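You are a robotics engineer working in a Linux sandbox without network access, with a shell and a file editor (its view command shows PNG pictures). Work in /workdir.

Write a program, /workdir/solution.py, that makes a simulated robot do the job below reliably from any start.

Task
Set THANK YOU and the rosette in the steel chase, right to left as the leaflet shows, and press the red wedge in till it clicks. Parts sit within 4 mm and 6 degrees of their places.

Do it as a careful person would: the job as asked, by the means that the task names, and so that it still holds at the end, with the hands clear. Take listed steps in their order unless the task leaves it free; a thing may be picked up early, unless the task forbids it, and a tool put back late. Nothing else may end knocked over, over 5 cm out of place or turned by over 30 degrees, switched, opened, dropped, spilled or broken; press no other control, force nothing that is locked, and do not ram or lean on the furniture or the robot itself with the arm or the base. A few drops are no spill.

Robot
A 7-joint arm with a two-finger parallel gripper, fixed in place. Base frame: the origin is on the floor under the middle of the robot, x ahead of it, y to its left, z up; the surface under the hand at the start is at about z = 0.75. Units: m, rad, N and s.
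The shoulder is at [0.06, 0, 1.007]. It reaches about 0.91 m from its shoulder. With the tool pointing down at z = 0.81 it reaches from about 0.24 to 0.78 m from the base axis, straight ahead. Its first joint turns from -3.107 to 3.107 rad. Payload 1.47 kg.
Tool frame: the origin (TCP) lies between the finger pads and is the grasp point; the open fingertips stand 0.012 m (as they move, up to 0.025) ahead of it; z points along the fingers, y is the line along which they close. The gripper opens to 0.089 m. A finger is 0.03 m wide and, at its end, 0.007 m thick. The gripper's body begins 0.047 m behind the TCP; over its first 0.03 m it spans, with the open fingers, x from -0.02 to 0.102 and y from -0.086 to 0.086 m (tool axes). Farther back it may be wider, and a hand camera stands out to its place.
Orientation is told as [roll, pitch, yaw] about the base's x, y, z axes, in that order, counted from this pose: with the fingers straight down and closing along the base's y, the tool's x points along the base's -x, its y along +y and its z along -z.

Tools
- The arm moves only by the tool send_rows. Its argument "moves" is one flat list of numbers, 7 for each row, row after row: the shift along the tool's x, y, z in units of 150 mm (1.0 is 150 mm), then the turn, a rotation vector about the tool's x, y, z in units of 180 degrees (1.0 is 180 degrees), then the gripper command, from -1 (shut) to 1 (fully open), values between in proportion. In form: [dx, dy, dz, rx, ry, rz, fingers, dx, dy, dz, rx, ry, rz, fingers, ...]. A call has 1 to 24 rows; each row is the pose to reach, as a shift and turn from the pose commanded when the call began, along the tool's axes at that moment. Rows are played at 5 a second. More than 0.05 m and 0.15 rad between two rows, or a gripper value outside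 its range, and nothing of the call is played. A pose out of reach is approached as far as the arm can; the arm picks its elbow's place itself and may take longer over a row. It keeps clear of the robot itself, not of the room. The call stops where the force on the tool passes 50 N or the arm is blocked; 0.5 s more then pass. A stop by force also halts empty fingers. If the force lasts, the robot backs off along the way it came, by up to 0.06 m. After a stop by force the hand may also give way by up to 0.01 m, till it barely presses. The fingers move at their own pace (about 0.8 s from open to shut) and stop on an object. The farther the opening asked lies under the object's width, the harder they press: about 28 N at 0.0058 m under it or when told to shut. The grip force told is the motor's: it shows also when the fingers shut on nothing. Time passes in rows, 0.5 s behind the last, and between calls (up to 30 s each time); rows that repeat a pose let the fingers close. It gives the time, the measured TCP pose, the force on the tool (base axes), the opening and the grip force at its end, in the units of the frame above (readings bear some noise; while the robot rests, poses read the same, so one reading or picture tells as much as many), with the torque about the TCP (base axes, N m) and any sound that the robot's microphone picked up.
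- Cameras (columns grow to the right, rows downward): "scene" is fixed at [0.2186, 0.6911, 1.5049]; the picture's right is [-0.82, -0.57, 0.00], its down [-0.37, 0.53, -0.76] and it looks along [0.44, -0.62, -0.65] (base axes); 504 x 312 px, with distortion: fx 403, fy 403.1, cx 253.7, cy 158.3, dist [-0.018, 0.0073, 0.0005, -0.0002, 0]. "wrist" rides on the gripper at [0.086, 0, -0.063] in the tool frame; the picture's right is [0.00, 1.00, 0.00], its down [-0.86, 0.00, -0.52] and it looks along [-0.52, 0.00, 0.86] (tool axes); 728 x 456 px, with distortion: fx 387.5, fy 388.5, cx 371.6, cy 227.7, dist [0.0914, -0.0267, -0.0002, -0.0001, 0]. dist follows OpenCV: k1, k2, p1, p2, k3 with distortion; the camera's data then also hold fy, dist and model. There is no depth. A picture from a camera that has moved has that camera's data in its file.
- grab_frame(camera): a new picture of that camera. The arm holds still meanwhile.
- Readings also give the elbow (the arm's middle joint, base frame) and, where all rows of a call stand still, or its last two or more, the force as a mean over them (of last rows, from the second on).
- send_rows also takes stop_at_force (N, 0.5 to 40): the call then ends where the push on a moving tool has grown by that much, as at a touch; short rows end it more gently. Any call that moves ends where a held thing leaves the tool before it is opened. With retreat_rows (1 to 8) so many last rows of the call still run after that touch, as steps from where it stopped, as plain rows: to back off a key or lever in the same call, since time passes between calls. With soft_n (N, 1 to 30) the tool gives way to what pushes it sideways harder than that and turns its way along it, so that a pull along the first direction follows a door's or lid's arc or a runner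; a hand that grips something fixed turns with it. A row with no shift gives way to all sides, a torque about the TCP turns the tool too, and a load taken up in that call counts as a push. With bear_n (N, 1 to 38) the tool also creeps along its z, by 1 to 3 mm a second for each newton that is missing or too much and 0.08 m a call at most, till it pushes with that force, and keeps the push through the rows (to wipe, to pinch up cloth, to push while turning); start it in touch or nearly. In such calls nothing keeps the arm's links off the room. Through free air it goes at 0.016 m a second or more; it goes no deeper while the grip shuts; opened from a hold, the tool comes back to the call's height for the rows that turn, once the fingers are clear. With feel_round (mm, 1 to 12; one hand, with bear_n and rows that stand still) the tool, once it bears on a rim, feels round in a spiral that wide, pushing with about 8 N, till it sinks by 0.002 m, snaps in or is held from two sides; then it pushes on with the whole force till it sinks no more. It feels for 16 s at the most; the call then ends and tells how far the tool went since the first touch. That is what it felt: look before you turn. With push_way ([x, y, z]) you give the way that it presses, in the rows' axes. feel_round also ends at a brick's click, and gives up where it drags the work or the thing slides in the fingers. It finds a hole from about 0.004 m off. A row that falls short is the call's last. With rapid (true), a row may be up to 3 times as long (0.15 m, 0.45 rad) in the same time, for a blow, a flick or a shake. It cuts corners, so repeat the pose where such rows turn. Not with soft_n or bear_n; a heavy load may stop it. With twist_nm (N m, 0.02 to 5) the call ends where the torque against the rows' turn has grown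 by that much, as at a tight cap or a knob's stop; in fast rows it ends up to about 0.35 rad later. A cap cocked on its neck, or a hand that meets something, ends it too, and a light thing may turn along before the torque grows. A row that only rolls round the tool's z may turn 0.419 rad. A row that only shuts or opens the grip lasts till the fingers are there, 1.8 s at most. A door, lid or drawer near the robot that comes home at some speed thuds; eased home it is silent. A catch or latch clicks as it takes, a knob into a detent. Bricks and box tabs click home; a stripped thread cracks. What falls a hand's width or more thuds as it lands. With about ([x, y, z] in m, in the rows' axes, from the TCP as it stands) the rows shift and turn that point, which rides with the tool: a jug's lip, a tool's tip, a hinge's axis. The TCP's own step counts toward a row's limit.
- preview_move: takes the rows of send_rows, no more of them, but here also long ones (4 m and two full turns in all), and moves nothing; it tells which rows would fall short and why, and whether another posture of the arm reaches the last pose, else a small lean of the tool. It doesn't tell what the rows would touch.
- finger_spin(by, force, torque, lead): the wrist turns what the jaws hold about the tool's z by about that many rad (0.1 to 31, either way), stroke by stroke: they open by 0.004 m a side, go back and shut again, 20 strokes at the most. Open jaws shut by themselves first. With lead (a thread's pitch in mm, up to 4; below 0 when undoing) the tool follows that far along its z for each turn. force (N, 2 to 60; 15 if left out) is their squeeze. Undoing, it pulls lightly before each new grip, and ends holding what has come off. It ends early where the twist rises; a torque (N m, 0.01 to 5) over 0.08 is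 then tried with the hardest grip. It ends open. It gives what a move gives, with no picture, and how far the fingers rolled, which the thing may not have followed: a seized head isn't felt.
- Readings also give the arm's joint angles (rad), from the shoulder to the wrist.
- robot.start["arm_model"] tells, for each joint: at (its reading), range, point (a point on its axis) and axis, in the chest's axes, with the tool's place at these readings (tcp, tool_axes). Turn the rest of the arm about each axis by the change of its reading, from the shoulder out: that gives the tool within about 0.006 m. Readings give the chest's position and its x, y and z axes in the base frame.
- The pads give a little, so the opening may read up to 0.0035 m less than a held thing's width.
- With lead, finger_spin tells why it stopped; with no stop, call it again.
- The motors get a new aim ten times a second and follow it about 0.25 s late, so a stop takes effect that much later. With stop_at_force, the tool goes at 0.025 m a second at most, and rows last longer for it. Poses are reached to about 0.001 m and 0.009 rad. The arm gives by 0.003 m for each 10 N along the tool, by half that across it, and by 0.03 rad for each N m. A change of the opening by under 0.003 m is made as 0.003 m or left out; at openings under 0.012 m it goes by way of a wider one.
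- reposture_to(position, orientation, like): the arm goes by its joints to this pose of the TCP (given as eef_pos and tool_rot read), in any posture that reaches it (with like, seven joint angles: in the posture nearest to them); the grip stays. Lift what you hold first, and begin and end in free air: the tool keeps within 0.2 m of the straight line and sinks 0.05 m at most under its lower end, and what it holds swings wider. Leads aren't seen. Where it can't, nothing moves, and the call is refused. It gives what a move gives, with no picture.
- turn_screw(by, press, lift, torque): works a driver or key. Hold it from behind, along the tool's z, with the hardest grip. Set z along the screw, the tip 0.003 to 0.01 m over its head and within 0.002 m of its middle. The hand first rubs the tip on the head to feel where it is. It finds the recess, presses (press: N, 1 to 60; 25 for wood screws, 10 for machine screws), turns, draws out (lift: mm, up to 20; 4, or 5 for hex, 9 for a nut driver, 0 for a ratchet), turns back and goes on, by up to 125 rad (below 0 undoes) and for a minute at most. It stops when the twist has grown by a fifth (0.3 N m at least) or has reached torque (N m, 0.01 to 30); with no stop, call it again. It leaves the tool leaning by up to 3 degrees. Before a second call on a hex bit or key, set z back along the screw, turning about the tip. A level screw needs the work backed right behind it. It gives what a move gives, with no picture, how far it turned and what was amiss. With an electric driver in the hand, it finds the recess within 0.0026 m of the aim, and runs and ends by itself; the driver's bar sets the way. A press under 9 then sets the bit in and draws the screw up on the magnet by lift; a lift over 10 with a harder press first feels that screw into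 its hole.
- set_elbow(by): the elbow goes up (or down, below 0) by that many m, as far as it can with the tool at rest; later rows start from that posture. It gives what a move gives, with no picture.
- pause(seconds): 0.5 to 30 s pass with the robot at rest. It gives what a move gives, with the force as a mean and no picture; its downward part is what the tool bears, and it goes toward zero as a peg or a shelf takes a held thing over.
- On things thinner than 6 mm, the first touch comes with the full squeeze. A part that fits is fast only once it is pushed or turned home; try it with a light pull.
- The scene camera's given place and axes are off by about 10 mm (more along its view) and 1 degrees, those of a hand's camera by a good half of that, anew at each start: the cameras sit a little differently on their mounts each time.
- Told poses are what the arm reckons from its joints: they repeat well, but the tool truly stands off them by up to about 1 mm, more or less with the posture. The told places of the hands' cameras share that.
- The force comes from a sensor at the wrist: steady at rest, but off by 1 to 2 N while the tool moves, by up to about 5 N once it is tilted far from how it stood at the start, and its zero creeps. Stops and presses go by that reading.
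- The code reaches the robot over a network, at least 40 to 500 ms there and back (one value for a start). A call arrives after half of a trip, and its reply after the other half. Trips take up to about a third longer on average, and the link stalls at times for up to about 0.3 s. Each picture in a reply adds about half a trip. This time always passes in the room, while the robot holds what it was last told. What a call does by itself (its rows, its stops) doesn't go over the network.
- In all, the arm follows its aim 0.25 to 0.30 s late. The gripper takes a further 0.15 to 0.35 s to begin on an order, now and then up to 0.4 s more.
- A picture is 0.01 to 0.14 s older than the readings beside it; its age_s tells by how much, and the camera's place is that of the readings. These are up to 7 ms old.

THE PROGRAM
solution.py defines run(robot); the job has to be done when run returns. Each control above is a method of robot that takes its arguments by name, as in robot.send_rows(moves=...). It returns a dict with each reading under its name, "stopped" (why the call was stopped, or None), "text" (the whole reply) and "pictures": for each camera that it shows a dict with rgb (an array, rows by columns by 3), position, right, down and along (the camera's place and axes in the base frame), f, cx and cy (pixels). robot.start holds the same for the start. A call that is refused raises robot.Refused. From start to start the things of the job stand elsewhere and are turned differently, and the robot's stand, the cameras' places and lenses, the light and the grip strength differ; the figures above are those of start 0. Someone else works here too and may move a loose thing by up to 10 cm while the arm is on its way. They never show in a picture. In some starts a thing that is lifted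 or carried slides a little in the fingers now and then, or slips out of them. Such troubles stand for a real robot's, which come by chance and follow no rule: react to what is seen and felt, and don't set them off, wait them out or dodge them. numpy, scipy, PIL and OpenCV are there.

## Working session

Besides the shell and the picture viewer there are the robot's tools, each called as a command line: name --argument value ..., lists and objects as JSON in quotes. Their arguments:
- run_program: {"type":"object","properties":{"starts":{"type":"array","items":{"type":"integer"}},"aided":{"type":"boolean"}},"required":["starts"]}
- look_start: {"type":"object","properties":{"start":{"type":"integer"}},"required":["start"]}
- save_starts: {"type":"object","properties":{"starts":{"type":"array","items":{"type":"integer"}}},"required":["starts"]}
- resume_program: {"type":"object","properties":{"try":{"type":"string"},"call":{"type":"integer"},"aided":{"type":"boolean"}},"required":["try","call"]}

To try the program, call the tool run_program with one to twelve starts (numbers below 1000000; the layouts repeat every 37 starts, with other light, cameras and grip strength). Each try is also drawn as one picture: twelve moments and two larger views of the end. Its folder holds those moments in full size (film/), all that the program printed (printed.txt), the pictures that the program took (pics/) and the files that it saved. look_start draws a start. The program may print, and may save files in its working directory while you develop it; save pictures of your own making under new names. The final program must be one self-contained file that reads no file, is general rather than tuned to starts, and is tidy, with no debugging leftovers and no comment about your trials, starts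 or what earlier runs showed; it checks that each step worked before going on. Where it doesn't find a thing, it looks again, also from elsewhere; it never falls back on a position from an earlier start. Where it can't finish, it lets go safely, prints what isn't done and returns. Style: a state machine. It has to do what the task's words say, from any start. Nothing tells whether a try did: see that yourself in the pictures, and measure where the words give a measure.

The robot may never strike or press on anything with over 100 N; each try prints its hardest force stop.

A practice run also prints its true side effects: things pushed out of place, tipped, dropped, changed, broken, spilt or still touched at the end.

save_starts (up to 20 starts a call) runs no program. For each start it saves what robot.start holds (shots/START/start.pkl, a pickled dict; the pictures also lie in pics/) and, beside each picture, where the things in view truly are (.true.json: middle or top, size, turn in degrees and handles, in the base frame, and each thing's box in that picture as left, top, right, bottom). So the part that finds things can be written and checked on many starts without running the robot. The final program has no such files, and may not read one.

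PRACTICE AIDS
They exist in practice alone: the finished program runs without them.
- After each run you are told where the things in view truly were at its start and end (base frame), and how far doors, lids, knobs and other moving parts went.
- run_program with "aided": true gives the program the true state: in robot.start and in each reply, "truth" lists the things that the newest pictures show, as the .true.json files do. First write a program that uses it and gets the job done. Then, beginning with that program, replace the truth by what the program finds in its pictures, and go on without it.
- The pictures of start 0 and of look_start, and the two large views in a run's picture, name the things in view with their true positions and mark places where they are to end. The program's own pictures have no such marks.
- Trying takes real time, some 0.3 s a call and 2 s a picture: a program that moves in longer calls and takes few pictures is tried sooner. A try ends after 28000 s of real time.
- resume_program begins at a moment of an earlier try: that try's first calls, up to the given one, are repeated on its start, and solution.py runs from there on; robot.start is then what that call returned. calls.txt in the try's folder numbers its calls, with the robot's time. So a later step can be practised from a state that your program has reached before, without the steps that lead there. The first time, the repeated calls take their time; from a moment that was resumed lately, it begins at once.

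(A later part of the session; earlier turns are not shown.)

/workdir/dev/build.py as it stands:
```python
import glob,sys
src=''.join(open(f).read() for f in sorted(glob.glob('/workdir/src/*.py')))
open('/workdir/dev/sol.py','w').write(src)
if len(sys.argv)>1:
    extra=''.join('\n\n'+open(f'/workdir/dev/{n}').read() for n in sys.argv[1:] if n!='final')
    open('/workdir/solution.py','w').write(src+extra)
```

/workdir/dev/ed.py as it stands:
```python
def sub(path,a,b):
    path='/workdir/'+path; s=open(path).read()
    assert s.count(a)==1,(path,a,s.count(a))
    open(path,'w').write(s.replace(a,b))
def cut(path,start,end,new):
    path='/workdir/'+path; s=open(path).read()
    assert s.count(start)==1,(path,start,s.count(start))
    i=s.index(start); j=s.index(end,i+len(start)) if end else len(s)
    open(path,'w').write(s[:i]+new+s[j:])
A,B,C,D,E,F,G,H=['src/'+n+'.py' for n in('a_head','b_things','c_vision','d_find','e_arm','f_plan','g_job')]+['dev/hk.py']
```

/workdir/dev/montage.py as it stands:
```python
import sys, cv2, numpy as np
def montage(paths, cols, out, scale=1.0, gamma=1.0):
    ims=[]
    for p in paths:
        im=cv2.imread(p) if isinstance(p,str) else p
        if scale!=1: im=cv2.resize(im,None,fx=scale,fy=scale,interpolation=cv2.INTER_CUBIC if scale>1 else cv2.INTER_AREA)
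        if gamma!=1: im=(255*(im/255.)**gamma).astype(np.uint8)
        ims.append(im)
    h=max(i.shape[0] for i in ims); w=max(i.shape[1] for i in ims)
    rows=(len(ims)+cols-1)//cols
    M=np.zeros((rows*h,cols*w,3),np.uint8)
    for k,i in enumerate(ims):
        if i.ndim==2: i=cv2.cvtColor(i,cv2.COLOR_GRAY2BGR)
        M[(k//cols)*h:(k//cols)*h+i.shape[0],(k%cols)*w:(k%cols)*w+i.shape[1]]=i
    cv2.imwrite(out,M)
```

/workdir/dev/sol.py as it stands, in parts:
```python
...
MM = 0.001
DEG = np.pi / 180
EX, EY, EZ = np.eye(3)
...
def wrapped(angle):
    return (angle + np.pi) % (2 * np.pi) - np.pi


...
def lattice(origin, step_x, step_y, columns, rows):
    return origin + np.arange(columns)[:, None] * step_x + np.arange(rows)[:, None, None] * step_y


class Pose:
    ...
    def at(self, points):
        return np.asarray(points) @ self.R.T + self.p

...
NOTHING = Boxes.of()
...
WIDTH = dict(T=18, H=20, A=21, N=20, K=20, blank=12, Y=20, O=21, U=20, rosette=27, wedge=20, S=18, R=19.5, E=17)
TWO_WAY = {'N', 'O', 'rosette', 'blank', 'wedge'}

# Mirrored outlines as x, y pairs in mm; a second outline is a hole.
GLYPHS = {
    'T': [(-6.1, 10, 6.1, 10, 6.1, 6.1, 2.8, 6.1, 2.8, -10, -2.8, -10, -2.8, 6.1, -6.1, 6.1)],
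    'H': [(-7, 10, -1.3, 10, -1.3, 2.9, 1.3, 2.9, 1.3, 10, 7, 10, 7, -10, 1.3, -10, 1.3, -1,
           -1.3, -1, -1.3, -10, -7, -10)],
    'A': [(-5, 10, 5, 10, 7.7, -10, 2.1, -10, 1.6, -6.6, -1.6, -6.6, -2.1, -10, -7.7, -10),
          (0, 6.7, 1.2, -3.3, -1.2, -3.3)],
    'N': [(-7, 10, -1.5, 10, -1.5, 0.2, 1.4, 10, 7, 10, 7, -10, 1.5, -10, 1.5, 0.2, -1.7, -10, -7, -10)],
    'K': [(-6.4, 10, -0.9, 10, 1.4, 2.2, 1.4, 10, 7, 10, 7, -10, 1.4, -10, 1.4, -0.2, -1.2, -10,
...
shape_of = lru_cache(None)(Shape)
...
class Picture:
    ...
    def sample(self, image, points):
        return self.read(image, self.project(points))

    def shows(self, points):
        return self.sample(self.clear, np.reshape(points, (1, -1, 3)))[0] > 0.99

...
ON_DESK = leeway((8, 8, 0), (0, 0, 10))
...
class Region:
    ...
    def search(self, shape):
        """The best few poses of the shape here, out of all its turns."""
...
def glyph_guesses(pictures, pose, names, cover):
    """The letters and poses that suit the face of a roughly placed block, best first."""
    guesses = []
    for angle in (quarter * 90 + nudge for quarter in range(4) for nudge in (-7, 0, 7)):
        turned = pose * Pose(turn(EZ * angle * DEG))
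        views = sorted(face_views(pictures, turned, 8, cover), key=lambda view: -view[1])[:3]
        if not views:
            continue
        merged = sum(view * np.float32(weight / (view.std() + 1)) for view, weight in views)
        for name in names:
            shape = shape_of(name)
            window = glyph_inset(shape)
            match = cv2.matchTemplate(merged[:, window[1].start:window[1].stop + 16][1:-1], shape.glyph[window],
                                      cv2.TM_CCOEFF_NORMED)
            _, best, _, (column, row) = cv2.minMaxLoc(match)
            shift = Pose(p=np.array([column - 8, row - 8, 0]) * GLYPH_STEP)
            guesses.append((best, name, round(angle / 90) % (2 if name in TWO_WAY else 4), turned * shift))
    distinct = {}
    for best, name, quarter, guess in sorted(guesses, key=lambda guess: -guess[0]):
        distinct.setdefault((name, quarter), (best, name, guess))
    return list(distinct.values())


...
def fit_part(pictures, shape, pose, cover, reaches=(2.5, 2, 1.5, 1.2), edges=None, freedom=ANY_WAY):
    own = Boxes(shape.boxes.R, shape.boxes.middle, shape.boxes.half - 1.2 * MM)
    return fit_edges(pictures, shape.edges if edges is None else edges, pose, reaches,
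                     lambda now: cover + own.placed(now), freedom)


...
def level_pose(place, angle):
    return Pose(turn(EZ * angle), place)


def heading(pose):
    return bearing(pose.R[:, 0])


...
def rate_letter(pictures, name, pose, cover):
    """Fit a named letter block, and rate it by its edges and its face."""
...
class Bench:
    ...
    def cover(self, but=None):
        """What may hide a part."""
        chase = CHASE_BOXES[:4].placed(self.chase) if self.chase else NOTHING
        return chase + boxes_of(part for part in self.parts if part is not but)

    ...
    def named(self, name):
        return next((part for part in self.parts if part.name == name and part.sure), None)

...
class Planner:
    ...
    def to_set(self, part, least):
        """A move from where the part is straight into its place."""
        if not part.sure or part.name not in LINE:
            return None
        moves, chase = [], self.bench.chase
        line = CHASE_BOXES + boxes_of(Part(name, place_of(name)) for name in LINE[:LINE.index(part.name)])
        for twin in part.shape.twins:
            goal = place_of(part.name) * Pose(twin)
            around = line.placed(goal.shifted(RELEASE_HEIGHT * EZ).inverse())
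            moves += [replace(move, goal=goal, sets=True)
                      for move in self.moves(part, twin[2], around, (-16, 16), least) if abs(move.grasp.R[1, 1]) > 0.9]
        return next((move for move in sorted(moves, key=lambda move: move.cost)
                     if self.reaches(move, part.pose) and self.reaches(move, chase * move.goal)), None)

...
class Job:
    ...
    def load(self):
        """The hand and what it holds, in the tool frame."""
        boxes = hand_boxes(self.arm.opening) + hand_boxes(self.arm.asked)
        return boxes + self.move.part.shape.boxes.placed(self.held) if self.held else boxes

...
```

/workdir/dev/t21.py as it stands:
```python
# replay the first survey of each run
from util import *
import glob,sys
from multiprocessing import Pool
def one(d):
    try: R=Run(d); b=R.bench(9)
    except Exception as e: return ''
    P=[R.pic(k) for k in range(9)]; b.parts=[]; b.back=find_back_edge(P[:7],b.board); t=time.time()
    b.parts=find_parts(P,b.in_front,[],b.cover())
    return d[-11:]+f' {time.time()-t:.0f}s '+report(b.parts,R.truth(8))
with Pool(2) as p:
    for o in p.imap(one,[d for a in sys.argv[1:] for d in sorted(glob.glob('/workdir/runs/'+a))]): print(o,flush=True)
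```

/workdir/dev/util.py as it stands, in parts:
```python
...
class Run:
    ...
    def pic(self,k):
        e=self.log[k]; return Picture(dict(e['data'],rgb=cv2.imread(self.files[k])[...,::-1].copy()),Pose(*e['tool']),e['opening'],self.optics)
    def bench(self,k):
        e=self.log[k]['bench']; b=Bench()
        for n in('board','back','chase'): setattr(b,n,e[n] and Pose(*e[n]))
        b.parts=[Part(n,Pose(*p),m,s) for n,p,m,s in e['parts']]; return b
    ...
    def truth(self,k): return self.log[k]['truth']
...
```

run_program --starts '[2220,2259,2297,2336,2374,2413,2451,2489,2528,2566,2605,2643]' --aided true

```text
start 2220: the program ran to its end; ended at 929 s after 411 calls; force stops 0; side effects: none; picture: runs/026_start2220/film.png
truly, at the start (base frame, m): steel chase middle [0.495, 0.057, 0.757], turned -111.0 degrees; letter t block middle [0.639, -0.093, 0.762], turned 99.0 degrees; letter h block middle [0.743, 0.052, 0.77], turned -90.0 degrees; letter a block middle [0.753, 0.142, 0.77], turned 169.0 degrees; letter n block middle [0.701, -0.095, 0.762], turned -179.0 degrees; letter k block middle [0.743, 0.0, 0.77], turned -90.0 degrees; blank space block middle [0.679, 0.141, 0.768], turned 121.0 degrees; letter y block middle [0.694, 0.21, 0.76], turned 91.0 degrees; letter o block middle [0.637, 0.214, 0.761], turned 82.0 degrees; letter u block middle [0.696, -0.056, 0.77], turned 100.0 degrees; rosette block middle [0.691, -0.003, 0.77], turned 45.0 degrees; locking wedge middle [0.63, -0.036, 0.768], turned 78.0 degrees
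truly, at the end (base frame, m): steel chase middle [0.495, 0.057, 0.757], turned -111.0 degrees; letter t block middle [0.457, -0.038, 0.766], turned -111.0 degrees; letter h block middle [0.464, -0.02, 0.766], turned -111.0 degrees; letter a block middle [0.473, -0.001, 0.766], turned -111.0 degrees; letter n block middle [0.48, 0.018, 0.766], turned -111.0 degrees; letter k block middle [0.487, 0.037, 0.766], turned -111.0 degrees; blank space block middle [0.492, 0.052, 0.764], turned 69.0 degrees; letter y block middle [0.499, 0.067, 0.766], turned -111.0 degrees; letter o block middle [0.506, 0.086, 0.766], turned 69.0 degrees; letter u block middle [0.514, 0.105, 0.766], turned -111.0 degrees; rosette block middle [0.522, 0.127, 0.766], turned 68.0 degrees; locking wedge middle [0.531, 0.151, 0.772], turned 69.0 degrees; letter r block middle [0.687, 0.104, 0.77], turned -90.0 degrees; letter s block middle [0.687, 0.052, 0.77], turned -90.0 degrees; type board middle [0.687, 0.052, 0.755], turned -90.0 degrees; letter e block middle [0.743, 0.104, 0.77], turned -90.0 degrees
truly, parts that move: red ink pad lid turns from 0 (shut) to 125 (open) degrees: -0 at the start, -0 to -0 on the way, -0 at the end; phrase stamp wheel turns from 0 (shut) to 270 (open) degrees: 0 at the start, 0 to 0 on the way, 0 at the end
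t=929 pics=91 cpu=79 survey=1 pick=16 align=12 insert=12 check_set=11 study=7 park=4 exc=2 recover=2 slid=1 press=1 heard snap=1 ALL SET

start 2259: the program ran to its end; ended at 559 s after 325 calls; force stops 0; side effects: none; picture: runs/026_start2259/film.png
truly, at the start (base frame, m): steel chase middle [0.495, 0.017, 0.757], turned -99.0 degrees; letter t block middle [0.633, 0.058, 0.77], turned -139.0 degrees; letter h block middle [0.743, 0.002, 0.77], turned -90.0 degrees; letter a block middle [0.749, 0.097, 0.77], turned 127.0 degrees; letter n block middle [0.743, -0.102, 0.77], turned -90.0 degrees; letter k block middle [0.743, -0.05, 0.77], turned -90.0 degrees; blank space block middle [0.637, -0.054, 0.768], turned -90.0 degrees; letter y block middle [0.636, -0.02, 0.77], turned -155.0 degrees; letter o block middle [0.687, 0.106, 0.77], turned -90.0 degrees; letter u block middle [0.678, -0.138, 0.767], turned 48.0 degrees; rosette block middle [0.645, 0.151, 0.765], turned 15.0 degrees; locking wedge middle [0.63, -0.139, 0.765], turned -72.0 degrees; rocker blotter middle [0.58, -0.415, 0.778], turned -84.0 degrees; phrase stamp middle [0.68, -0.385, 0.794], turned -95.0 degrees; invoice middle [0.653, -0.227, 0.75], its own corners [[0.541, -0.164, 0.75], [0.556, -0.311, 0.75], [0.765, -0.291, 0.75], [0.75, -0.143, 0.75]], 100% lying open; phrase stamp wheel middle [0.68, -0.389, 0.762], turned to 0.0 degrees (shut 0.0, open 270.0)
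truly, at the end (base frame, m): steel chase middle [0.495, 0.017, 0.757], turned -99.0 degrees; letter t block middle [0.479, -0.084, 0.766], turned -99.0 degrees; letter h block middle [0.483, -0.065, 0.766], turned -99.0 degrees; letter a block middle [0.485, -0.045, 0.766], turned -99.0 degrees; letter n block middle [0.488, -0.025, 0.766], turned 81.0 degrees; letter k block middle [0.491, -0.005, 0.766], turned -99.0 degrees; blank space block middle [0.494, 0.011, 0.764], turned 81.0 degrees; letter y block middle [0.497, 0.028, 0.766], turned -98.0 degrees; letter o block middle [0.499, 0.049, 0.766], turned 81.0 degrees; letter u block middle [0.503, 0.069, 0.766], turned -99.0 degrees; rosette block middle [0.506, 0.093, 0.766], turned 81.0 degrees; locking wedge middle [0.51, 0.117, 0.772], turned 81.0 degrees; letter r block middle [0.687, 0.054, 0.77], turned -90.0 degrees; letter s block middle [0.687, 0.002, 0.77], turned -90.0 degrees; type board middle [0.687, 0.002, 0.755], turned -90.0 degrees; letter e block middle [0.743, 0.054, 0.77], turned -90.0 degrees
truly, parts that move: phrase stamp wheel turns from 0 (shut) to 270 (open) degrees: 0 at the start, 0 to 0 on the way, 0 at the end; red ink pad lid turns from 0 (shut) to 125 (open) degrees: -0 at the start, -0 to -0 on the way, -0 at the end
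t=559 pics=71 cpu=56 survey=1 pick=12 align=11 insert=12 check_set=11 study=4 park=1 elbow=1 press=1 heard snap=1 ALL SET

start 2297: the program ran to its end; ended at 601 s after 326 calls; force stops 0; side effects: none; picture: runs/026_start2297/film.png
truly, at the start (base frame, m): steel chase middle [0.458, 0.225, 0.757], turned 92.0 degrees; letter t block middle [0.593, 0.091, 0.77], turned -158.0 degrees; letter h block middle [0.698, 0.151, 0.77], turned -87.0 degrees; letter a block middle [0.699, 0.243, 0.77], turned -153.0 degrees; letter n block middle [0.703, 0.047, 0.77], turned -87.0 degrees; letter k block middle [0.701, 0.099, 0.77], turned -87.0 degrees; blank space block middle [0.654, 0.113, 0.768], turned 56.0 degrees; letter y block middle [0.581, 0.249, 0.77], turned -87.0 degrees; letter o block middle [0.637, 0.252, 0.77], turned -87.0 degrees; letter u block middle [0.647, 0.044, 0.77], turned -87.0 degrees; rosette block middle [0.583, 0.197, 0.77], turned -87.0 degrees; locking wedge middle [0.591, 0.041, 0.776], turned -87.0 degrees; invoice middle [0.605, -0.075, 0.75], its own corners [[0.496, -0.007, 0.75], [0.504, -0.154, 0.75], [0.714, -0.143, 0.75], [0.706, 0.004, 0.75]], 100% lying open; letter s block middle [0.642, 0.148, 0.77], turned -87.0 degrees; type board middle [0.642, 0.148, 0.755], turned -87.0 degrees; letter r block middle [0.639, 0.2, 0.77], turned -87.0 degrees
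truly, at the end (base frame, m): steel chase middle [0.458, 0.225, 0.757], turned 92.0 degrees; letter t block middle [0.454, 0.327, 0.766], turned 92.0 degrees; letter h block middle [0.455, 0.308, 0.766], turned 92.0 degrees; letter a block middle [0.456, 0.287, 0.766], turned 92.0 degrees; letter n block middle [0.456, 0.267, 0.766], turned -88.0 degrees; letter k block middle [0.457, 0.247, 0.766], turned 92.0 degrees; blank space block middle [0.458, 0.231, 0.764], turned -88.0 degrees; letter y block middle [0.459, 0.215, 0.766], turned 92.0 degrees; letter o block middle [0.459, 0.194, 0.766], turned -88.0 degrees; letter u block middle [0.459, 0.174, 0.766], turned 92.0 degrees; rosette block middle [0.46, 0.15, 0.766], turned 92.0 degrees; locking wedge middle [0.462, 0.124, 0.772], turned -88.0 degrees; letter r block middle [0.639, 0.2, 0.77], turned -87.0 degrees; letter s block middle [0.642, 0.148, 0.77], turned -87.0 degrees; type board middle [0.642, 0.148, 0.755], turned -87.0 degrees; letter e block middle [0.695, 0.203, 0.77], turned -87.0 degrees
truly, parts that move: red ink pad lid turns from 0 (shut) to 125 (open) degrees: -0 at the start, -0 to -0 on the way, -0 at the end
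t=601 pics=69 cpu=51 survey=1 elbow=3 pick=12 align=11 insert=13 slid=1 check_set=11 study=3 press=1 heard snap=1 ALL SET

start 2336: the program ran to its end; ended at 664 s after 341 calls; force stops 0; side effects: none; picture: runs/026_start2336/film.png
truly, at the start (base frame, m): steel chase middle [0.517, 0.076, 0.757], turned -95.0 degrees; letter t block middle [0.673, 0.002, 0.77], turned 171.0 degrees; letter h block middle [0.743, 0.052, 0.77], turned -90.0 degrees; letter a block middle [0.743, 0.156, 0.77], turned -90.0 degrees; letter n block middle [0.743, -0.052, 0.77], turned -90.0 degrees; letter k block middle [0.743, 0.0, 0.77], turned -90.0 degrees; blank space block middle [0.676, 0.142, 0.768], turned -67.0 degrees; letter y block middle [0.621, -0.065, 0.77], turned -118.0 degrees; letter o block middle [0.662, 0.215, 0.761], turned 92.0 degrees; letter u block middle [0.687, -0.052, 0.77], turned -90.0 degrees; rosette block middle [0.631, 0.104, 0.77], turned -90.0 degrees; locking wedge middle [0.675, -0.094, 0.764], turned -90.0 degrees; letter r block middle [0.687, 0.104, 0.77], turned -90.0 degrees; stamped sheet middle [0.722, 0.309, 0.75], its own corners [[0.574, 0.415, 0.75], [0.573, 0.205, 0.75], [0.87, 0.204, 0.75], [0.871, 0.414, 0.75]], 100% lying open; letter s block middle [0.687, 0.052, 0.77], turned -90.0 degrees; type board middle [0.687, 0.052, 0.755], turned -90.0 degrees
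truly, at the end (base frame, m): steel chase middle [0.517, 0.076, 0.757], turned -95.0 degrees; letter t block middle [0.509, -0.026, 0.766], turned -95.0 degrees; letter h block middle [0.51, -0.007, 0.766], turned -95.0 degrees; letter a block middle [0.512, 0.013, 0.766], turned -95.0 degrees; letter n block middle [0.513, 0.034, 0.766], turned 85.0 degrees; letter k block middle [0.515, 0.054, 0.766], turned -95.0 degrees; blank space block middle [0.516, 0.07, 0.764], turned -94.0 degrees; letter y block middle [0.517, 0.086, 0.766], turned -95.0 degrees; letter o block middle [0.519, 0.107, 0.766], turned 85.0 degrees; letter u block middle [0.521, 0.127, 0.766], turned -95.0 degrees; rosette block middle [0.522, 0.151, 0.766], turned -95.0 degrees; locking wedge middle [0.525, 0.176, 0.772], turned 85.0 degrees; letter r block middle [0.687, 0.104, 0.77], turned -90.0 degrees; letter s block middle [0.687, 0.052, 0.77], turned -90.0 degrees; type board middle [0.687, 0.052, 0.755], turned -90.0 degrees; letter e block middle [0.743, 0.104, 0.77], turned -90.0 degrees
truly, parts that move: red ink pad lid turns from 0 (shut) to 125 (open) degrees: -0 at the start, -0 to -0 on the way, -0 at the end
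t=664 pics=69 cpu=63 survey=1 pick=14 align=11 insert=11 check_set=11 study=3 park=3 press=1 heard snap=1 ALL SET

start 2374: the program ran to its end; ended at 658 s after 339 calls; force stops 0; side effects: none; picture: runs/026_start2374/film.png
truly, at the start (base frame, m): steel chase middle [0.509, 0.118, 0.757], turned -79.0 degrees; letter t block middle [0.687, 0.05, 0.77], turned -90.0 degrees; letter h block middle [0.743, 0.102, 0.77], turned -90.0 degrees; letter a block middle [0.741, 0.226, 0.77], turned -69.0 degrees; letter n block middle [0.743, 0.009, 0.77], turned -33.0 degrees; letter k block middle [0.743, 0.05, 0.77], turned -90.0 degrees; blank space block middle [0.739, -0.054, 0.756], turned -90.0 degrees; letter y block middle [0.631, 0.206, 0.77], turned -90.0 degrees; letter o block middle [0.688, 0.22, 0.77], turned -116.0 degrees; letter u block middle [0.641, 0.094, 0.77], turned 13.0 degrees; rosette block middle [0.631, 0.154, 0.77], turned -90.0 degrees; locking wedge middle [0.644, 0.011, 0.768], turned 115.0 degrees; letter r block middle [0.687, 0.154, 0.77], turned -90.0 degrees; stamped sheet middle [0.722, 0.359, 0.75], its own corners [[0.574, 0.465, 0.75], [0.573, 0.255, 0.75], [0.87, 0.254, 0.75], [0.871, 0.464, 0.75]], 100% lying open; letter s block middle [0.687, 0.102, 0.77], turned -90.0 degrees; type board middle [0.687, 0.102, 0.755], turned -90.0 degrees
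truly, at the end (base frame, m): steel chase middle [0.509, 0.118, 0.757], turned -79.0 degrees; letter t block middle [0.529, 0.018, 0.766], turned -79.0 degrees; letter h block middle [0.526, 0.036, 0.766], turned -79.0 degrees; letter a block middle [0.521, 0.056, 0.766], turned -79.0 degrees; letter n block middle [0.517, 0.076, 0.766], turned 101.0 degrees; letter k block middle [0.514, 0.096, 0.766], turned -79.0 degrees; blank space block middle [0.511, 0.112, 0.764], turned 101.0 degrees; letter y block middle [0.508, 0.128, 0.766], turned -79.0 degrees; letter o block middle [0.503, 0.148, 0.766], turned 101.0 degrees; letter u block middle [0.5, 0.168, 0.766], turned -79.0 degrees; rosette block middle [0.495, 0.191, 0.766], turned -79.0 degrees; locking wedge middle [0.49, 0.217, 0.772], turned 100.0 degrees; letter r block middle [0.687, 0.154, 0.77], turned -90.0 degrees; letter s block middle [0.687, 0.102, 0.77], turned -90.0 degrees; type board middle [0.687, 0.102, 0.755], turned -90.0 degrees; letter e block middle [0.743, 0.154, 0.77], turned -90.0 degrees
truly, parts that move: red ink pad lid turns from 0 (shut) to 125 (open) degrees: -0 at the start, -0 to -0 on the way, -0 at the end; pre-inked stamp top slides from 0 (shut) to 8 (open) mm: -0 at the start, -0 to -0 on the way, -0 at the end
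t=658 pics=67 cpu=73 survey=1 pick=15 align=11 insert=11 check_set=11 park=4 study=2 elbow=1 press=1 heard snap=1 ALL SET

start 2413: the program ran to its end; ended at 581 s after 327 calls; force stops 0; side effects: none; picture: runs/026_start2413/film.png
truly, at the start (base frame, m): steel chase middle [0.473, 0.079, 0.757], turned -81.0 degrees; letter t block middle [0.637, 0.05, 0.77], turned -90.0 degrees; letter h block middle [0.693, 0.102, 0.77], turned -90.0 degrees; letter a block middle [0.693, 0.206, 0.77], turned -90.0 degrees; letter n block middle [0.696, -0.027, 0.77], turned 98.0 degrees; letter k block middle [0.693, 0.05, 0.77], turned -90.0 degrees; blank space block middle [0.581, 0.102, 0.768], turned -90.0 degrees; letter y block middle [0.581, 0.206, 0.77], turned -90.0 degrees; letter o block middle [0.619, 0.247, 0.762], turned 103.0 degrees; letter u block middle [0.653, -0.042, 0.766], turned 15.0 degrees; rosette block middle [0.581, 0.154, 0.77], turned -90.0 degrees; locking wedge middle [0.584, 0.061, 0.768], turned -140.0 degrees; rocker blotter middle [0.53, -0.315, 0.778], turned -84.0 degrees; invoice middle [0.605, -0.125, 0.75], its own corners [[0.496, -0.057, 0.75], [0.504, -0.204, 0.75], [0.714, -0.194, 0.75], [0.706, -0.046, 0.75]], 100% lying open; phrase stamp middle [0.63, -0.285, 0.794], turned -95.0 degrees; phrase stamp wheel middle [0.63, -0.289, 0.762], turned to 0.0 degrees (shut 0.0, open 270.0)
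truly, at the end (base frame, m): steel chase middle [0.473, 0.079, 0.757], turned -81.0 degrees; letter t block middle [0.49, -0.022, 0.766], turned -80.0 degrees; letter h block middle [0.487, -0.003, 0.766], turned -80.0 degrees; letter a block middle [0.484, 0.017, 0.766], turned -80.0 degrees; letter n block middle [0.481, 0.038, 0.766], turned 100.0 degrees; letter k block middle [0.477, 0.057, 0.766], turned -80.0 degrees; blank space block middle [0.475, 0.073, 0.764], turned -80.0 degrees; letter y block middle [0.472, 0.089, 0.766], turned -80.0 degrees; letter o block middle [0.469, 0.109, 0.766], turned 100.0 degrees; letter u block middle [0.465, 0.13, 0.766], turned -81.0 degrees; rosette block middle [0.461, 0.154, 0.766], turned -80.0 degrees; locking wedge middle [0.457, 0.178, 0.772], turned -81.0 degrees; letter r block middle [0.637, 0.154, 0.77], turned -90.0 degrees; letter s block middle [0.637, 0.102, 0.77], turned -90.0 degrees; type board middle [0.637, 0.102, 0.755], turned -90.0 degrees; letter e block middle [0.693, 0.154, 0.77], turned -90.0 degrees
truly, parts that move: phrase stamp wheel turns from 0 (shut) to 270 (open) degrees: 0 at the start, 0 to 0 on the way, 0 at the end; red ink pad lid turns from 0 (shut) to 125 (open) degrees: -0 at the start, -0 to -0 on the way, -0 at the end
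t=581 pics=67 cpu=54 survey=1 elbow=1 pick=12 align=11 insert=11 check_set=11 study=3 park=1 press=1 heard snap=1 ALL SET

start 2451: the program ran to its end; ended at 556 s after 318 calls; force stops 0; side effects: none; picture: runs/026_start2451/film.png
truly, at the start (base frame, m): steel chase middle [0.473, -0.048, 0.757], turned -89.0 degrees; letter t block middle [0.651, -0.088, 0.77], turned -90.0 degrees; letter h block middle [0.707, -0.036, 0.77], turned -90.0 degrees; letter a block middle [0.707, 0.068, 0.77], turned -90.0 degrees; letter n block middle [0.707, -0.14, 0.77], turned -90.0 degrees; letter k block middle [0.707, -0.088, 0.77], turned -90.0 degrees; blank space block middle [0.595, -0.036, 0.768], turned -90.0 degrees; letter y block middle [0.595, 0.068, 0.77], turned -90.0 degrees; letter o block middle [0.605, -0.098, 0.77], turned -41.0 degrees; letter u block middle [0.614, -0.181, 0.766], turned 34.0 degrees; rosette block middle [0.595, 0.016, 0.77], turned -90.0 degrees; locking wedge middle [0.658, -0.147, 0.768], turned 113.0 degrees; letter s block middle [0.651, -0.036, 0.77], turned -90.0 degrees; letter r block middle [0.651, 0.016, 0.77], turned -90.0 degrees; type board middle [0.651, -0.036, 0.755], turned -90.0 degrees; invoice middle [0.605, -0.275, 0.75], its own corners [[0.496, -0.207, 0.75], [0.504, -0.354, 0.75], [0.714, -0.344, 0.75], [0.706, -0.196, 0.75]], 100% lying open
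truly, at the end (base frame, m): steel chase middle [0.473, -0.048, 0.757], turned -89.0 degrees; letter t block middle [0.474, -0.15, 0.766], turned -89.0 degrees; letter h block middle [0.474, -0.131, 0.766], turned -89.0 degrees; letter a block middle [0.474, -0.111, 0.766], turned -89.0 degrees; letter n block middle [0.473, -0.09, 0.766], turned -89.0 degrees; letter k block middle [0.473, -0.07, 0.766], turned -89.0 degrees; blank space block middle [0.473, -0.054, 0.764], turned 91.0 degrees; letter y block middle [0.473, -0.037, 0.766], turned -88.0 degrees; letter o block middle [0.473, -0.017, 0.766], turned 91.0 degrees; letter u block middle [0.472, 0.004, 0.766], turned -89.0 degrees; rosette block middle [0.472, 0.028, 0.766], turned 91.0 degrees; locking wedge middle [0.471, 0.052, 0.772], turned -88.0 degrees; letter r block middle [0.651, 0.016, 0.77], turned -90.0 degrees; letter s block middle [0.651, -0.036, 0.77], turned -90.0 degrees; type board middle [0.651, -0.036, 0.755], turned -90.0 degrees; letter e block middle [0.707, 0.016, 0.77], turned -90.0 degrees
truly, parts that move: red ink pad lid turns from 0 (shut) to 125 (open) degrees: -0 at the start, -0 to -0 on the way, -0 at the end; phrase stamp wheel turns from 0 (shut) to 270 (open) degrees: 0 at the start, 0 to 0 on the way, 0 at the end
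t=556 pics=67 cpu=55 survey=1 elbow=1 pick=12 align=11 insert=11 check_set=11 slid=2 study=3 park=1 press=1 heard snap=1 ALL SET

start 2489: the program ran to its end; ended at 644 s after 330 calls; force stops 0; side effects: none; picture: runs/026_start2489/film.png
truly, at the start (base frame, m): steel chase middle [0.513, 0.079, 0.757], turned -78.0 degrees; letter t block middle [0.621, 0.02, 0.77], turned -107.0 degrees; letter h block middle [0.743, 0.052, 0.77], turned -90.0 degrees; letter a block middle [0.738, 0.169, 0.77], turned -6.0 degrees; letter n block middle [0.743, -0.052, 0.77], turned -90.0 degrees; letter k block middle [0.743, 0.0, 0.77], turned -90.0 degrees; blank space block middle [0.663, 0.195, 0.764], turned -161.0 degrees; letter y block middle [0.635, 0.206, 0.76], turned 86.0 degrees; letter o block middle [0.687, 0.156, 0.77], turned -90.0 degrees; letter u block middle [0.687, -0.052, 0.77], turned -90.0 degrees; rosette block middle [0.631, 0.104, 0.77], turned -90.0 degrees; locking wedge middle [0.683, -0.017, 0.768], turned -91.0 degrees; letter r block middle [0.687, 0.104, 0.77], turned -90.0 degrees; stamped sheet middle [0.722, 0.31, 0.75], its own corners [[0.574, 0.415, 0.75], [0.573, 0.205, 0.75], [0.87, 0.204, 0.75], [0.871, 0.414, 0.75]], 100% lying open; letter s block middle [0.687, 0.052, 0.77], turned -90.0 degrees; type board middle [0.687, 0.052, 0.755], turned -90.0 degrees
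truly, at the end (base frame, m): steel chase middle [0.513, 0.078, 0.757], turned -78.0 degrees; letter t block middle [0.534, -0.021, 0.766], turned -78.0 degrees; letter h block middle [0.53, -0.003, 0.766], turned -78.0 degrees; letter a block middle [0.526, 0.017, 0.766], turned -78.0 degrees; letter n block middle [0.522, 0.037, 0.766], turned 102.0 degrees; letter k block middle [0.518, 0.057, 0.766], turned -78.0 degrees; blank space block middle [0.515, 0.073, 0.764], turned -78.0 degrees; letter y block middle [0.512, 0.089, 0.766], turned -78.0 degrees; letter o block middle [0.507, 0.109, 0.766], turned 102.0 degrees; letter u block middle [0.503, 0.129, 0.766], turned -78.0 degrees; rosette block middle [0.498, 0.152, 0.766], turned 102.0 degrees; locking wedge middle [0.493, 0.177, 0.772], turned 101.0 degrees; letter r block middle [0.687, 0.104, 0.77], turned -90.0 degrees; letter s block middle [0.687, 0.052, 0.77], turned -90.0 degrees; type board middle [0.687, 0.052, 0.755], turned -90.0 degrees; letter e block middle [0.743, 0.104, 0.77], turned -90.0 degrees
truly, parts that move: red ink pad lid turns from 0 (shut) to 125 (open) degrees: -0 at the start, -0 to -0 on the way, -0 at the end
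t=643 pics=68 cpu=57 survey=1 pick=13 align=11 insert=11 check_set=11 study=3 park=2 press=1 heard snap=1 ALL SET

start 2528: the program ran to its end; ended at 616 s after 312 calls; force stops 0; side effects: none; picture: runs/026_start2528/film.png
truly, at the start (base frame, m): steel chase middle [0.455, 0.098, 0.757], turned -102.0 degrees; letter t block middle [0.567, 0.023, 0.77], turned -7.0 degrees; letter h block middle [0.693, 0.102, 0.77], turned -90.0 degrees; letter a block middle [0.693, 0.206, 0.77], turned -90.0 degrees; letter n block middle [0.693, -0.002, 0.77], turned -90.0 degrees; letter k block middle [0.693, 0.05, 0.77], turned -90.0 degrees; blank space block middle [0.573, -0.027, 0.768], turned 34.0 degrees; letter y block middle [0.59, 0.23, 0.77], turned -2.0 degrees; letter o block middle [0.637, 0.206, 0.77], turned -90.0 degrees; letter u block middle [0.578, 0.164, 0.77], turned -158.0 degrees; rosette block middle [0.594, 0.111, 0.77], turned 92.0 degrees; locking wedge middle [0.65, -0.037, 0.765], turned -90.0 degrees; letter r block middle [0.637, 0.154, 0.77], turned -90.0 degrees; letter s block middle [0.637, 0.102, 0.77], turned -90.0 degrees; type board middle [0.637, 0.102, 0.755], turned -90.0 degrees; letter e block middle [0.693, 0.154, 0.77], turned -90.0 degrees
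truly, at the end (base frame, m): steel chase middle [0.455, 0.098, 0.757], turned -102.0 degrees; letter t block middle [0.434, -0.002, 0.766], turned -102.0 degrees; letter h block middle [0.438, 0.017, 0.766], turned -102.0 degrees; letter a block middle [0.442, 0.037, 0.766], turned -102.0 degrees; letter n block middle [0.446, 0.057, 0.766], turned 78.0 degrees; letter k block middle [0.451, 0.077, 0.766], turned -102.0 degrees; blank space block middle [0.454, 0.093, 0.764], turned 78.0 degrees; letter y block middle [0.457, 0.108, 0.766], turned -102.0 degrees; letter o block middle [0.461, 0.128, 0.766], turned -102.0 degrees; letter u block middle [0.465, 0.149, 0.766], turned -102.0 degrees; rosette block middle [0.47, 0.172, 0.766], turned 78.0 degrees; locking wedge middle [0.476, 0.196, 0.772], turned 78.0 degrees; letter r block middle [0.637, 0.154, 0.77], turned -90.0 degrees; letter s block middle [0.637, 0.102, 0.77], turned -90.0 degrees; type board middle [0.637, 0.102, 0.755], turned -90.0 degrees; letter e block middle [0.693, 0.154, 0.77], turned -90.0 degrees
truly, parts that move: red ink pad lid turns from 0 (shut) to 125 (open) degrees: -0 at the start, -0 to -0 on the way, -0 at the end; phrase stamp wheel turns from 0 (shut) to 270 (open) degrees: 0 at the start, 0 to 0 on the way, 0 at the end
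t=616 pics=64 cpu=51 survey=1 elbow=1 pick=12 align=11 insert=11 check_set=11 study=2 park=1 press=1 heard snap=1 ALL SET

start 2566: the program ran to its end; ended at 634 s after 352 calls; force stops 0; side effects: none; picture: runs/026_start2566/film.png
truly, at the start (base frame, m): steel chase middle [0.466, 0.086, 0.757], turned -92.0 degrees; letter t block middle [0.637, 0.0, 0.77], turned -90.0 degrees; letter h block middle [0.693, 0.052, 0.77], turned -90.0 degrees; letter a block middle [0.693, 0.156, 0.77], turned -90.0 degrees; letter n block middle [0.693, -0.052, 0.77], turned -90.0 degrees; letter k block middle [0.693, 0.0, 0.77], turned -90.0 degrees; blank space block middle [0.581, 0.052, 0.768], turned -90.0 degrees; letter y block middle [0.628, 0.144, 0.77], turned -4.0 degrees; letter o block middle [0.667, 0.214, 0.761], turned 91.0 degrees; letter u block middle [0.58, 0.011, 0.77], turned -134.0 degrees; rosette block middle [0.581, 0.104, 0.77], turned -90.0 degrees; locking wedge middle [0.581, -0.052, 0.776], turned -90.0 degrees; invoice middle [0.605, -0.175, 0.75], its own corners [[0.496, -0.107, 0.75], [0.504, -0.254, 0.75], [0.714, -0.244, 0.75], [0.706, -0.096, 0.75]], 100% lying open; letter s block middle [0.637, 0.052, 0.77], turned -90.0 degrees; phrase stamp middle [0.63, -0.335, 0.794], turned -95.0 degrees; type board middle [0.637, 0.052, 0.755], turned -90.0 degrees
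truly, at the end (base frame, m): steel chase middle [0.466, 0.086, 0.757], turned -92.0 degrees; letter t block middle [0.462, -0.016, 0.766], turned -92.0 degrees; letter h block middle [0.463, 0.003, 0.766], turned -92.0 degrees; letter a block middle [0.464, 0.024, 0.766], turned -92.0 degrees; letter n block middle [0.465, 0.044, 0.766], turned 88.0 degrees; letter k block middle [0.466, 0.064, 0.766], turned -92.0 degrees; blank space block middle [0.466, 0.08, 0.764], turned -92.0 degrees; letter y block middle [0.467, 0.096, 0.766], turned -92.0 degrees; letter o block middle [0.468, 0.117, 0.766], turned -93.0 degrees; letter u block middle [0.469, 0.138, 0.766], turned -93.0 degrees; rosette block middle [0.469, 0.162, 0.766], turned -93.0 degrees; locking wedge middle [0.471, 0.187, 0.772], turned 88.0 degrees; letter r block middle [0.637, 0.104, 0.77], turned -90.0 degrees; letter s block middle [0.637, 0.052, 0.77], turned -90.0 degrees; type board middle [0.637, 0.052, 0.755], turned -90.0 degrees; letter e block middle [0.693, 0.104, 0.77], turned -90.0 degrees
truly, parts that move: red ink pad lid turns from 0 (shut) to 125 (open) degrees: -0 at the start, -0 to -0 on the way, -0 at the end
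t=634 pics=79 cpu=63 survey=1 elbow=1 pick=14 align=12 slid=2 insert=11 check_set=11 study=5 park=2 exc=2 recover=2 press=1 heard snap=1 ALL SET

start 2605: the program ran to its end; ended at 872 s after 430 calls; force stops 0; side effects: none; picture: runs/026_start2605/film.png
truly, at the start (base frame, m): steel chase middle [0.45, 0.072, 0.757], turned 105.0 degrees; letter t block middle [0.57, -0.095, 0.765], turned -12.0 degrees; letter h block middle [0.693, 0.052, 0.77], turned -90.0 degrees; letter a block middle [0.72, 0.209, 0.761], turned -86.0 degrees; letter n block middle [0.693, -0.052, 0.77], turned -90.0 degrees; letter k block middle [0.693, 0.0, 0.77], turned -90.0 degrees; blank space block middle [0.575, -0.006, 0.768], turned -109.0 degrees; letter y block middle [0.631, -0.058, 0.77], turned 40.0 degrees; letter o block middle [0.577, 0.062, 0.77], turned 11.0 degrees; letter u block middle [0.68, -0.098, 0.762], turned 25.0 degrees; rosette block middle [0.589, 0.139, 0.77], turned 20.0 degrees; locking wedge middle [0.581, -0.052, 0.776], turned -90.0 degrees; letter r block middle [0.637, 0.104, 0.77], turned -90.0 degrees; letter s block middle [0.637, 0.052, 0.77], turned -90.0 degrees; type board middle [0.637, 0.052, 0.755], turned -90.0 degrees; letter e block middle [0.693, 0.104, 0.77], turned -90.0 degrees
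truly, at the end (base frame, m): steel chase middle [0.45, 0.072, 0.757], turned 105.0 degrees; letter t block middle [0.424, 0.171, 0.766], turned 105.0 degrees; letter h block middle [0.429, 0.152, 0.766], turned 105.0 degrees; letter a block middle [0.434, 0.132, 0.766], turned 105.0 degrees; letter n block middle [0.439, 0.112, 0.766], turned -75.0 degrees; letter k block middle [0.445, 0.093, 0.766], turned 105.0 degrees; blank space block middle [0.448, 0.078, 0.764], turned -75.0 degrees; letter y block middle [0.453, 0.062, 0.766], turned 105.0 degrees; letter o block middle [0.458, 0.041, 0.766], turned -75.0 degrees; letter u block middle [0.463, 0.022, 0.766], turned 105.0 degrees; rosette block middle [0.47, -0.001, 0.766], turned -75.0 degrees; locking wedge middle [0.476, -0.025, 0.772], turned 105.0 degrees; letter s block middle [0.637, 0.052, 0.77], turned -90.0 degrees; type board middle [0.637, 0.052, 0.755], turned -90.0 degrees; letter r block middle [0.637, 0.104, 0.77], turned -90.0 degrees; letter e block middle [0.693, 0.104, 0.77], turned -90.0 degrees
truly, parts that move: red ink pad lid turns from 0 (shut) to 125 (open) degrees: -0 at the start, -0 to -0 on the way, -0 at the end; phrase stamp wheel turns from 0 (shut) to 270 (open) degrees: 0 at the start, 0 to 0 on the way, 0 at the end
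t=872 pics=97 cpu=81 survey=1 elbow=2 study=8 pick=17 align=12 insert=11 check_set=11 park=4 exc=2 recover=2 press=1 heard snap=1 ALL SET

start 2643: the program ran to its end; ended at 679 s after 347 calls; force stops 0; side effects: none; picture: runs/026_start2643/film.png
truly, at the start (base frame, m): steel chase middle [0.5, 0.068, 0.757], turned 103.0 degrees; letter t block middle [0.687, 0.0, 0.77], turned -90.0 degrees; letter h block middle [0.743, 0.052, 0.77], turned -90.0 degrees; letter a block middle [0.743, 0.156, 0.77], turned -90.0 degrees; letter n block middle [0.743, -0.052, 0.77], turned -90.0 degrees; letter k block middle [0.743, 0.0, 0.77], turned -90.0 degrees; blank space block middle [0.674, 0.146, 0.768], turned 146.0 degrees; letter y block middle [0.633, 0.213, 0.76], turned 92.0 degrees; letter o block middle [0.679, 0.198, 0.766], turned -150.0 degrees; letter u block middle [0.625, -0.007, 0.77], turned 85.0 degrees; rosette block middle [0.631, 0.104, 0.77], turned -90.0 degrees; locking wedge middle [0.646, -0.081, 0.768], turned -82.0 degrees; invoice middle [0.655, -0.175, 0.75], its own corners [[0.546, -0.107, 0.75], [0.554, -0.255, 0.75], [0.764, -0.244, 0.75], [0.756, -0.096, 0.75]], 100% lying open; letter s block middle [0.687, 0.052, 0.77], turned -90.0 degrees; type board middle [0.687, 0.052, 0.755], turned -90.0 degrees; rocker blotter middle [0.58, -0.365, 0.778], turned -84.0 degrees
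truly, at the end (base frame, m): steel chase middle [0.499, 0.068, 0.757], turned 103.0 degrees; letter t block middle [0.476, 0.167, 0.766], turned 103.0 degrees; letter h block middle [0.481, 0.149, 0.766], turned 103.0 degrees; letter a block middle [0.485, 0.129, 0.766], turned 103.0 degrees; letter n block middle [0.49, 0.109, 0.766], turned -77.0 degrees; letter k block middle [0.495, 0.089, 0.766], turned 103.0 degrees; blank space block middle [0.498, 0.074, 0.764], turned -77.0 degrees; letter y block middle [0.501, 0.058, 0.766], turned 103.0 degrees; letter o block middle [0.507, 0.038, 0.766], turned -77.0 degrees; letter u block middle [0.511, 0.017, 0.766], turned 103.0 degrees; rosette block middle [0.517, -0.005, 0.766], turned -77.0 degrees; locking wedge middle [0.522, -0.03, 0.772], turned -77.0 degrees; letter s block middle [0.686, 0.052, 0.77], turned -90.0 degrees; type board middle [0.686, 0.052, 0.755], turned -90.0 degrees; letter r block middle [0.687, 0.104, 0.77], turned -90.0 degrees; letter e block middle [0.743, 0.104, 0.77], turned -90.0 degrees
truly, parts that move: red ink pad lid turns from 0 (shut) to 125 (open) degrees: -0 at the start, -0 to -0 on the way, -0 at the end; phrase stamp wheel turns from 0 (shut) to 270 (open) degrees: 0 at the start, 0 to 0 on the way, 0 at the end
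t=679 pics=78 cpu=73 survey=1 elbow=2 pick=14 align=11 insert=11 check_set=11 slid=1 study=5 park=2 press=1 heard snap=1 ALL SET
```

```bash
cd /workdir; grep -h -B1 EXC runs/026_*/log.txt | cut -c1-140; python3 - <<'E'
import json,glob
d=json.load(open(glob.glob('/workdir/shots/0/pics/*scene.true.json')[0]))
d=d if isinstance(d,list) else d.get('things',d)
for t in d[:12]:
    if t['name'] in('letter n block','letter h block','rosette block','locking wedge','steel chase'): print(t)
E
ls start0 start0/pics pics | head -30
```

```text
    STOP row 20: the held thing left the tool heard None at 520.1 272.8 852.3 F 1.1 0.2 0.5 w 0.0
  EXC Snag  [('park', 1706), ('travel', 1511)]
--
    STOP row 1: the held thing left the tool heard None at 481.1 -147.3 854.6 F 1.5 0.5 0.4 w 0.0
  EXC Snag  [('align', 1744), ('travel', 1511)]
--
    STOP row 8: the held thing left the tool heard None at 547.2 289.6 834.2 F -0.2 -0.5 0.1 w 0.0
  EXC Snag  [('park', 1706), ('travel', 1511)]
--
    STOP row 3: the held thing left the tool heard None at 434.9 294.5 840.4 F -0.6 0.2 0.2 w 0.0
  EXC Snag  [('align', 1744), ('travel', 1499), ('rise', 1495)]
--
    STOP row 6: the held thing left the tool heard None at 572.9 -38.1 854.8 F 0.4 0.2 -0.3 w 0.0
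  EXC Snag  [('align', 1744), ('travel', 1511)]
--
    STOP row 2: the held thing left the tool heard None at 434.9 -161.2 830.5 F 0.2 0.0 0.0 w 0.0
  EXC Snag  [('park', 1706), ('travel', 1511)]
{'name': 'steel chase', 'centre': [0.495, 0.057, 0.757], 'size': [0.248, 0.061, 0.014], 'yaw': -111.0, 'tilt': 0, 'foot_top_z': [0.75, 0.764], 'box': [261, 184, 354, 245]}
{'name': 'letter h block', 'centre': [0.743, 0.052, 0.77], 'size': [0.02, 0.024, 0.023], 'yaw': -90.0, 'tilt': 0, 'foot_top_z': [0.758, 0.781], 'box': [225, 163, 237, 176]}
{'name': 'letter n block', 'centre': [0.701, -0.095, 0.762], 'size': [0.02, 0.024, 0.023], 'yaw': -179.0, 'tilt': 1, 'foot_top_z': [0.75, 0.774], 'box': [268, 144, 278, 155]}
{'name': 'rosette block', 'centre': [0.691, -0.003, 0.77], 'size': [0.027, 0.024, 0.023], 'yaw': 45.0, 'tilt': 0, 'foot_top_z': [0.758, 0.781], 'box': [252, 160, 263, 172]}
{'name': 'locking wedge', 'centre': [0.63, -0.036, 0.768], 'size': [0.02, 0.024, 0.036], 'yaw': 78.0, 'tilt': 90, 'foot_top_z': [0.758, 0.778], 'box': [277, 162, 290, 175]}
pics:

start0:
pics

start0/pics:
000_scene.json
000_scene.png
000_wrist.json
000_wrist.png
```

```bash
cd /workdir/dev; cat > t29.py <<'E'
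# mean face of the two-way blocks in their true orientation
from util import *
acc={n:[] for n in('N','O','rosette','H')}
for d in sorted(glob.glob('/workdir/runs/02[0136]*')):
    try: R=Run(d)
    except Exception: continue
    for k,e in enumerate(R.log):
        if e['state'] in('check_set','pick') and e['part'] and e['part'][0] in acc and e['part'][3] and e['part'][0] in e['truth']:
            part=R.part(k); t=e['truth'][part.name]
            if t['tilt']>4 or np.linalg.norm(part.pose.p-t['centre'])>0.005: continue
            if abs(wrapped(heading(part.pose)-t['yaw']*DEG))>np.pi/2: part.pose=part.pose*level_pose((0,0,0),np.pi)
            p=R.pic(k); pose,s=fit_part([p],part.shape,part.pose,NOTHING,(3,2,1.5,1.2),freedom=ON_DESK)
            if s<0.6: continue
            im=p.sample(p.raw.astype(np.float32),pose.at(lattice(np.array([-15,15,11.6])*MM,EX*0.1*MM,-EY*0.1*MM,301,301)))
            acc[part.name].append((im,e['state'],d))
pickle.dump(acc,open('/tmp/faces.pkl','wb'))
rows=[]
for n,l in acc.items():
    m=np.mean([im/np.percentile(im[60:240,80:220],90) for im,_,_ in l],0); print(n,len(l))
    g=m.mean(2); rows.append(np.vstack([np.clip(m[...,::-1]*220,0,255),np.repeat(np.clip(128+(g-g[::-1,::-1])*400,0,255)[...,None],3,2)]))
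cv2.imwrite('a.png',np.hstack(rows).astype(np.uint8))
E
python3 t29.py
```

```text
N 88
O 88
rosette 86
H 93
```

View /workdir/dev/a.png

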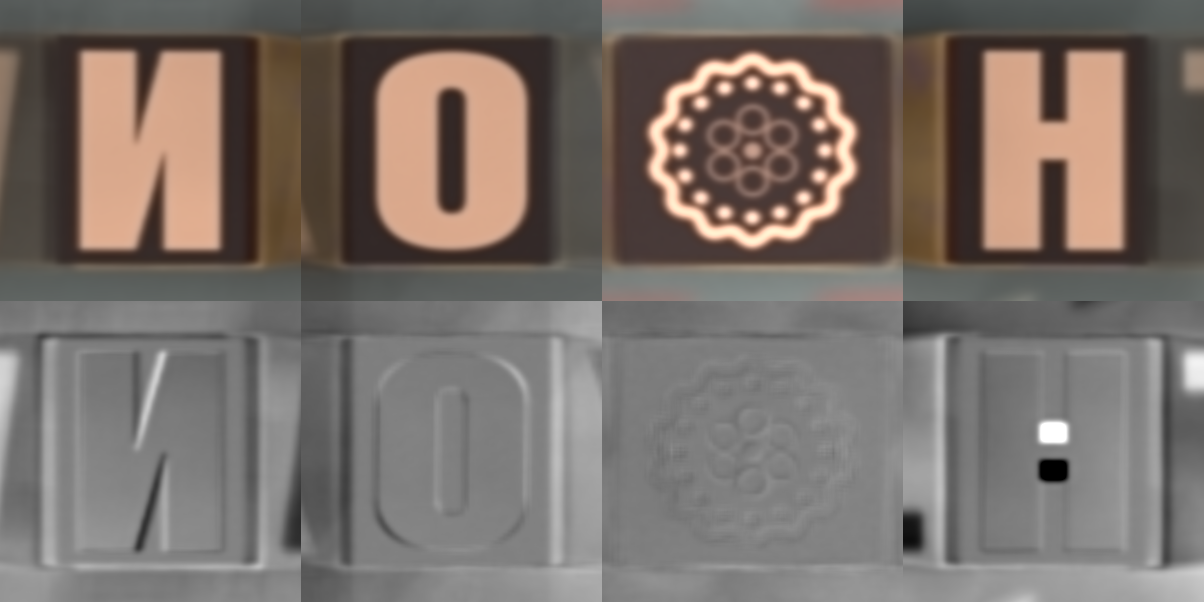

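```bash
cd /workdir; python3 - <<'E'
import glob,re,collections
c=collections.Counter(); fin=collections.Counter()
for d in sorted(glob.glob('runs/02[0-36]_*/log.txt')):
    for l in open(d):
        m=re.search(r'move N m\S+ @\S+ \S+ \S+ t(\d+) y(\S+) \[true N d\S+ t(\d+) y(\S+)\] sets',l)
        if m: c[abs((float(m[2])-float(m[4])+180)%360-180)<90]+=1
print(c)
E
```

```text
Counter({True: 48, False: 6})
```

```bash
cd /workdir/dev; cat > t30.py <<'E'
from util import *
import sys
from multiprocessing import Pool
def one(d):
    try: R=Run(d); b=R.bench(9)
    except Exception: return None
    p=b.named('N')
    if not p: return None
    t=R.truth(8)['N']
    if t['tilt']>45: return None
    if abs(wrapped(heading(p.pose)-t['yaw']*DEG))>np.pi/2: p.pose=p.pose*level_pose((0,0,0),np.pi)
    P=[R.pic(k) for k in range(9)]; P=[x for x in P if x.shows(p.pose.p)[0]]; cover=b.cover(p); o=[]
    for top,bot,py in ((1.4,-1.7,0.2),(1.2,-1.6,0.2),(1.15,-1.6,0.0),(1.1,-1.8,0.2)):
        sol.GLYPHS['N']=[(-7,10,-1.5,10,-1.5,py,top,10,7,10,7,-10,1.5,-10,1.5,py,bot,-10,-7,-10)]; shape_of.cache_clear()
        a,c=[rate_letter(P,'N',p.pose*level_pose((0,0,0),k*np.pi),cover) for k in (0,1)]
        o.append(a.merit-c.merit)
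    return o
with Pool(2) as p: r=np.array([x for x in p.map(one,sorted(glob.glob('/workdir/runs/02[0136]*'))) if x])
print(len(r),(r>0).mean(0),r.mean(0),r.std(0),r.min(0))
E
OMP_NUM_THREADS=1 python3 t30.py
```

```text
41 [0.951 0.951 0.951 0.976] [0.003 0.004 0.004 0.006] [0.002 0.002 0.002 0.003] [-0.001 -0.001 -0.    -0.   ]
```

```bash
cd /workdir/dev; cat > /tmp/e.py <<'E'
from ed import *
sub(B,'''TWO_WAY = {'N', 'O', 'rosette', 'blank', 'wedge'}
''','''
# Parts that will do either way round. The N's two ends differ by a hairline, so its right way up is preferred.
ALIKE_BOTH_WAYS = {'O', 'rosette', 'blank', 'wedge'}
TWO_WAY = ALIKE_BOTH_WAYS | {'N'}
''')
sub(B,'''-1.5, 0.2, 1.4, 10, 7, 10, 7, -10, 1.5, -10, 1.5, 0.2, -1.7, -10,''','''-1.5, 0.2, 1.1, 10, 7, 10, 7, -10, 1.5, -10, 1.5, 0.2, -1.8, -10,''')
sub(C,'''(2 if name in TWO_WAY else 4)''','''(2 if name in ALIKE_BOTH_WAYS else 4)''')
sub(F,'''            moves += [replace(move, goal=goal, sets=True)
''','''            upturned = twin[1, 1] < 0 and part.name not in ALIKE_BOTH_WAYS
            moves += [replace(move, goal=goal, sets=True, cost=move.cost + 5 * upturned)
''')
E
PYTHONPATH=. python3 /tmp/e.py; python3 build.py hk.py; awk 'length>120{print FILENAME": "FNR": "length}' ../src/*.py; sed -i 's/return d\[-11:\]+f/N=b.named("N"); t=R.truth(8)["N"]; w="" if not N or t["tilt"]>45 or abs(wrapped(heading(N.pose)-t["yaw"]*DEG))<1.5 else " NFLIP"\n    return w+d[-11:]+f/' t21.py; sed -i 's/t=R.truth(8)\["N"\]/tn=R.truth(8)["N"]/; s/t\["tilt"\]/tn["tilt"]/; s/t\["yaw"\]/tn["yaw"]/' t21.py; OMP_NUM_THREADS=1 python3 t21.py '026*' '023*' | grep -oE "NFLIP|start[0-9]+|BAD [^|]*|[A-Za-z]+:MISSING|[A-Za-z]+\?:[^|]*" | tr '\n' ' '
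```

```text
start2220 O?:m1.21 d1.2 t91/90  start2259 start2297 start2336 O?:m1.28 d1.7 t90/90  start2374 start2413 start2451 start2489 Y?:m1.24 d1.0 t89/89  start2528 start2566 O?:m1.22 d0.9 t91/90  start2605 A?:m0.99 d1.6 t90/90  start2643 Y?:m1.21 d0.9 t87/90  start1047 start1148 N?:m1.26 d1.0 t90/90  start138 start239 N?:m1.33 d1.8 t90/90  start340 BAD blank:m0.87 d2.1 t82/90  Y?:m1.23 d2.3 t89/89  start441 start542 N?:m1.22 d1.4 t75/74  start55 start643 BAD wedge:m0.76 d0.8 t80/74 start744 start845 start946 rosette?:m1.27 d2.0 t90/90  
```

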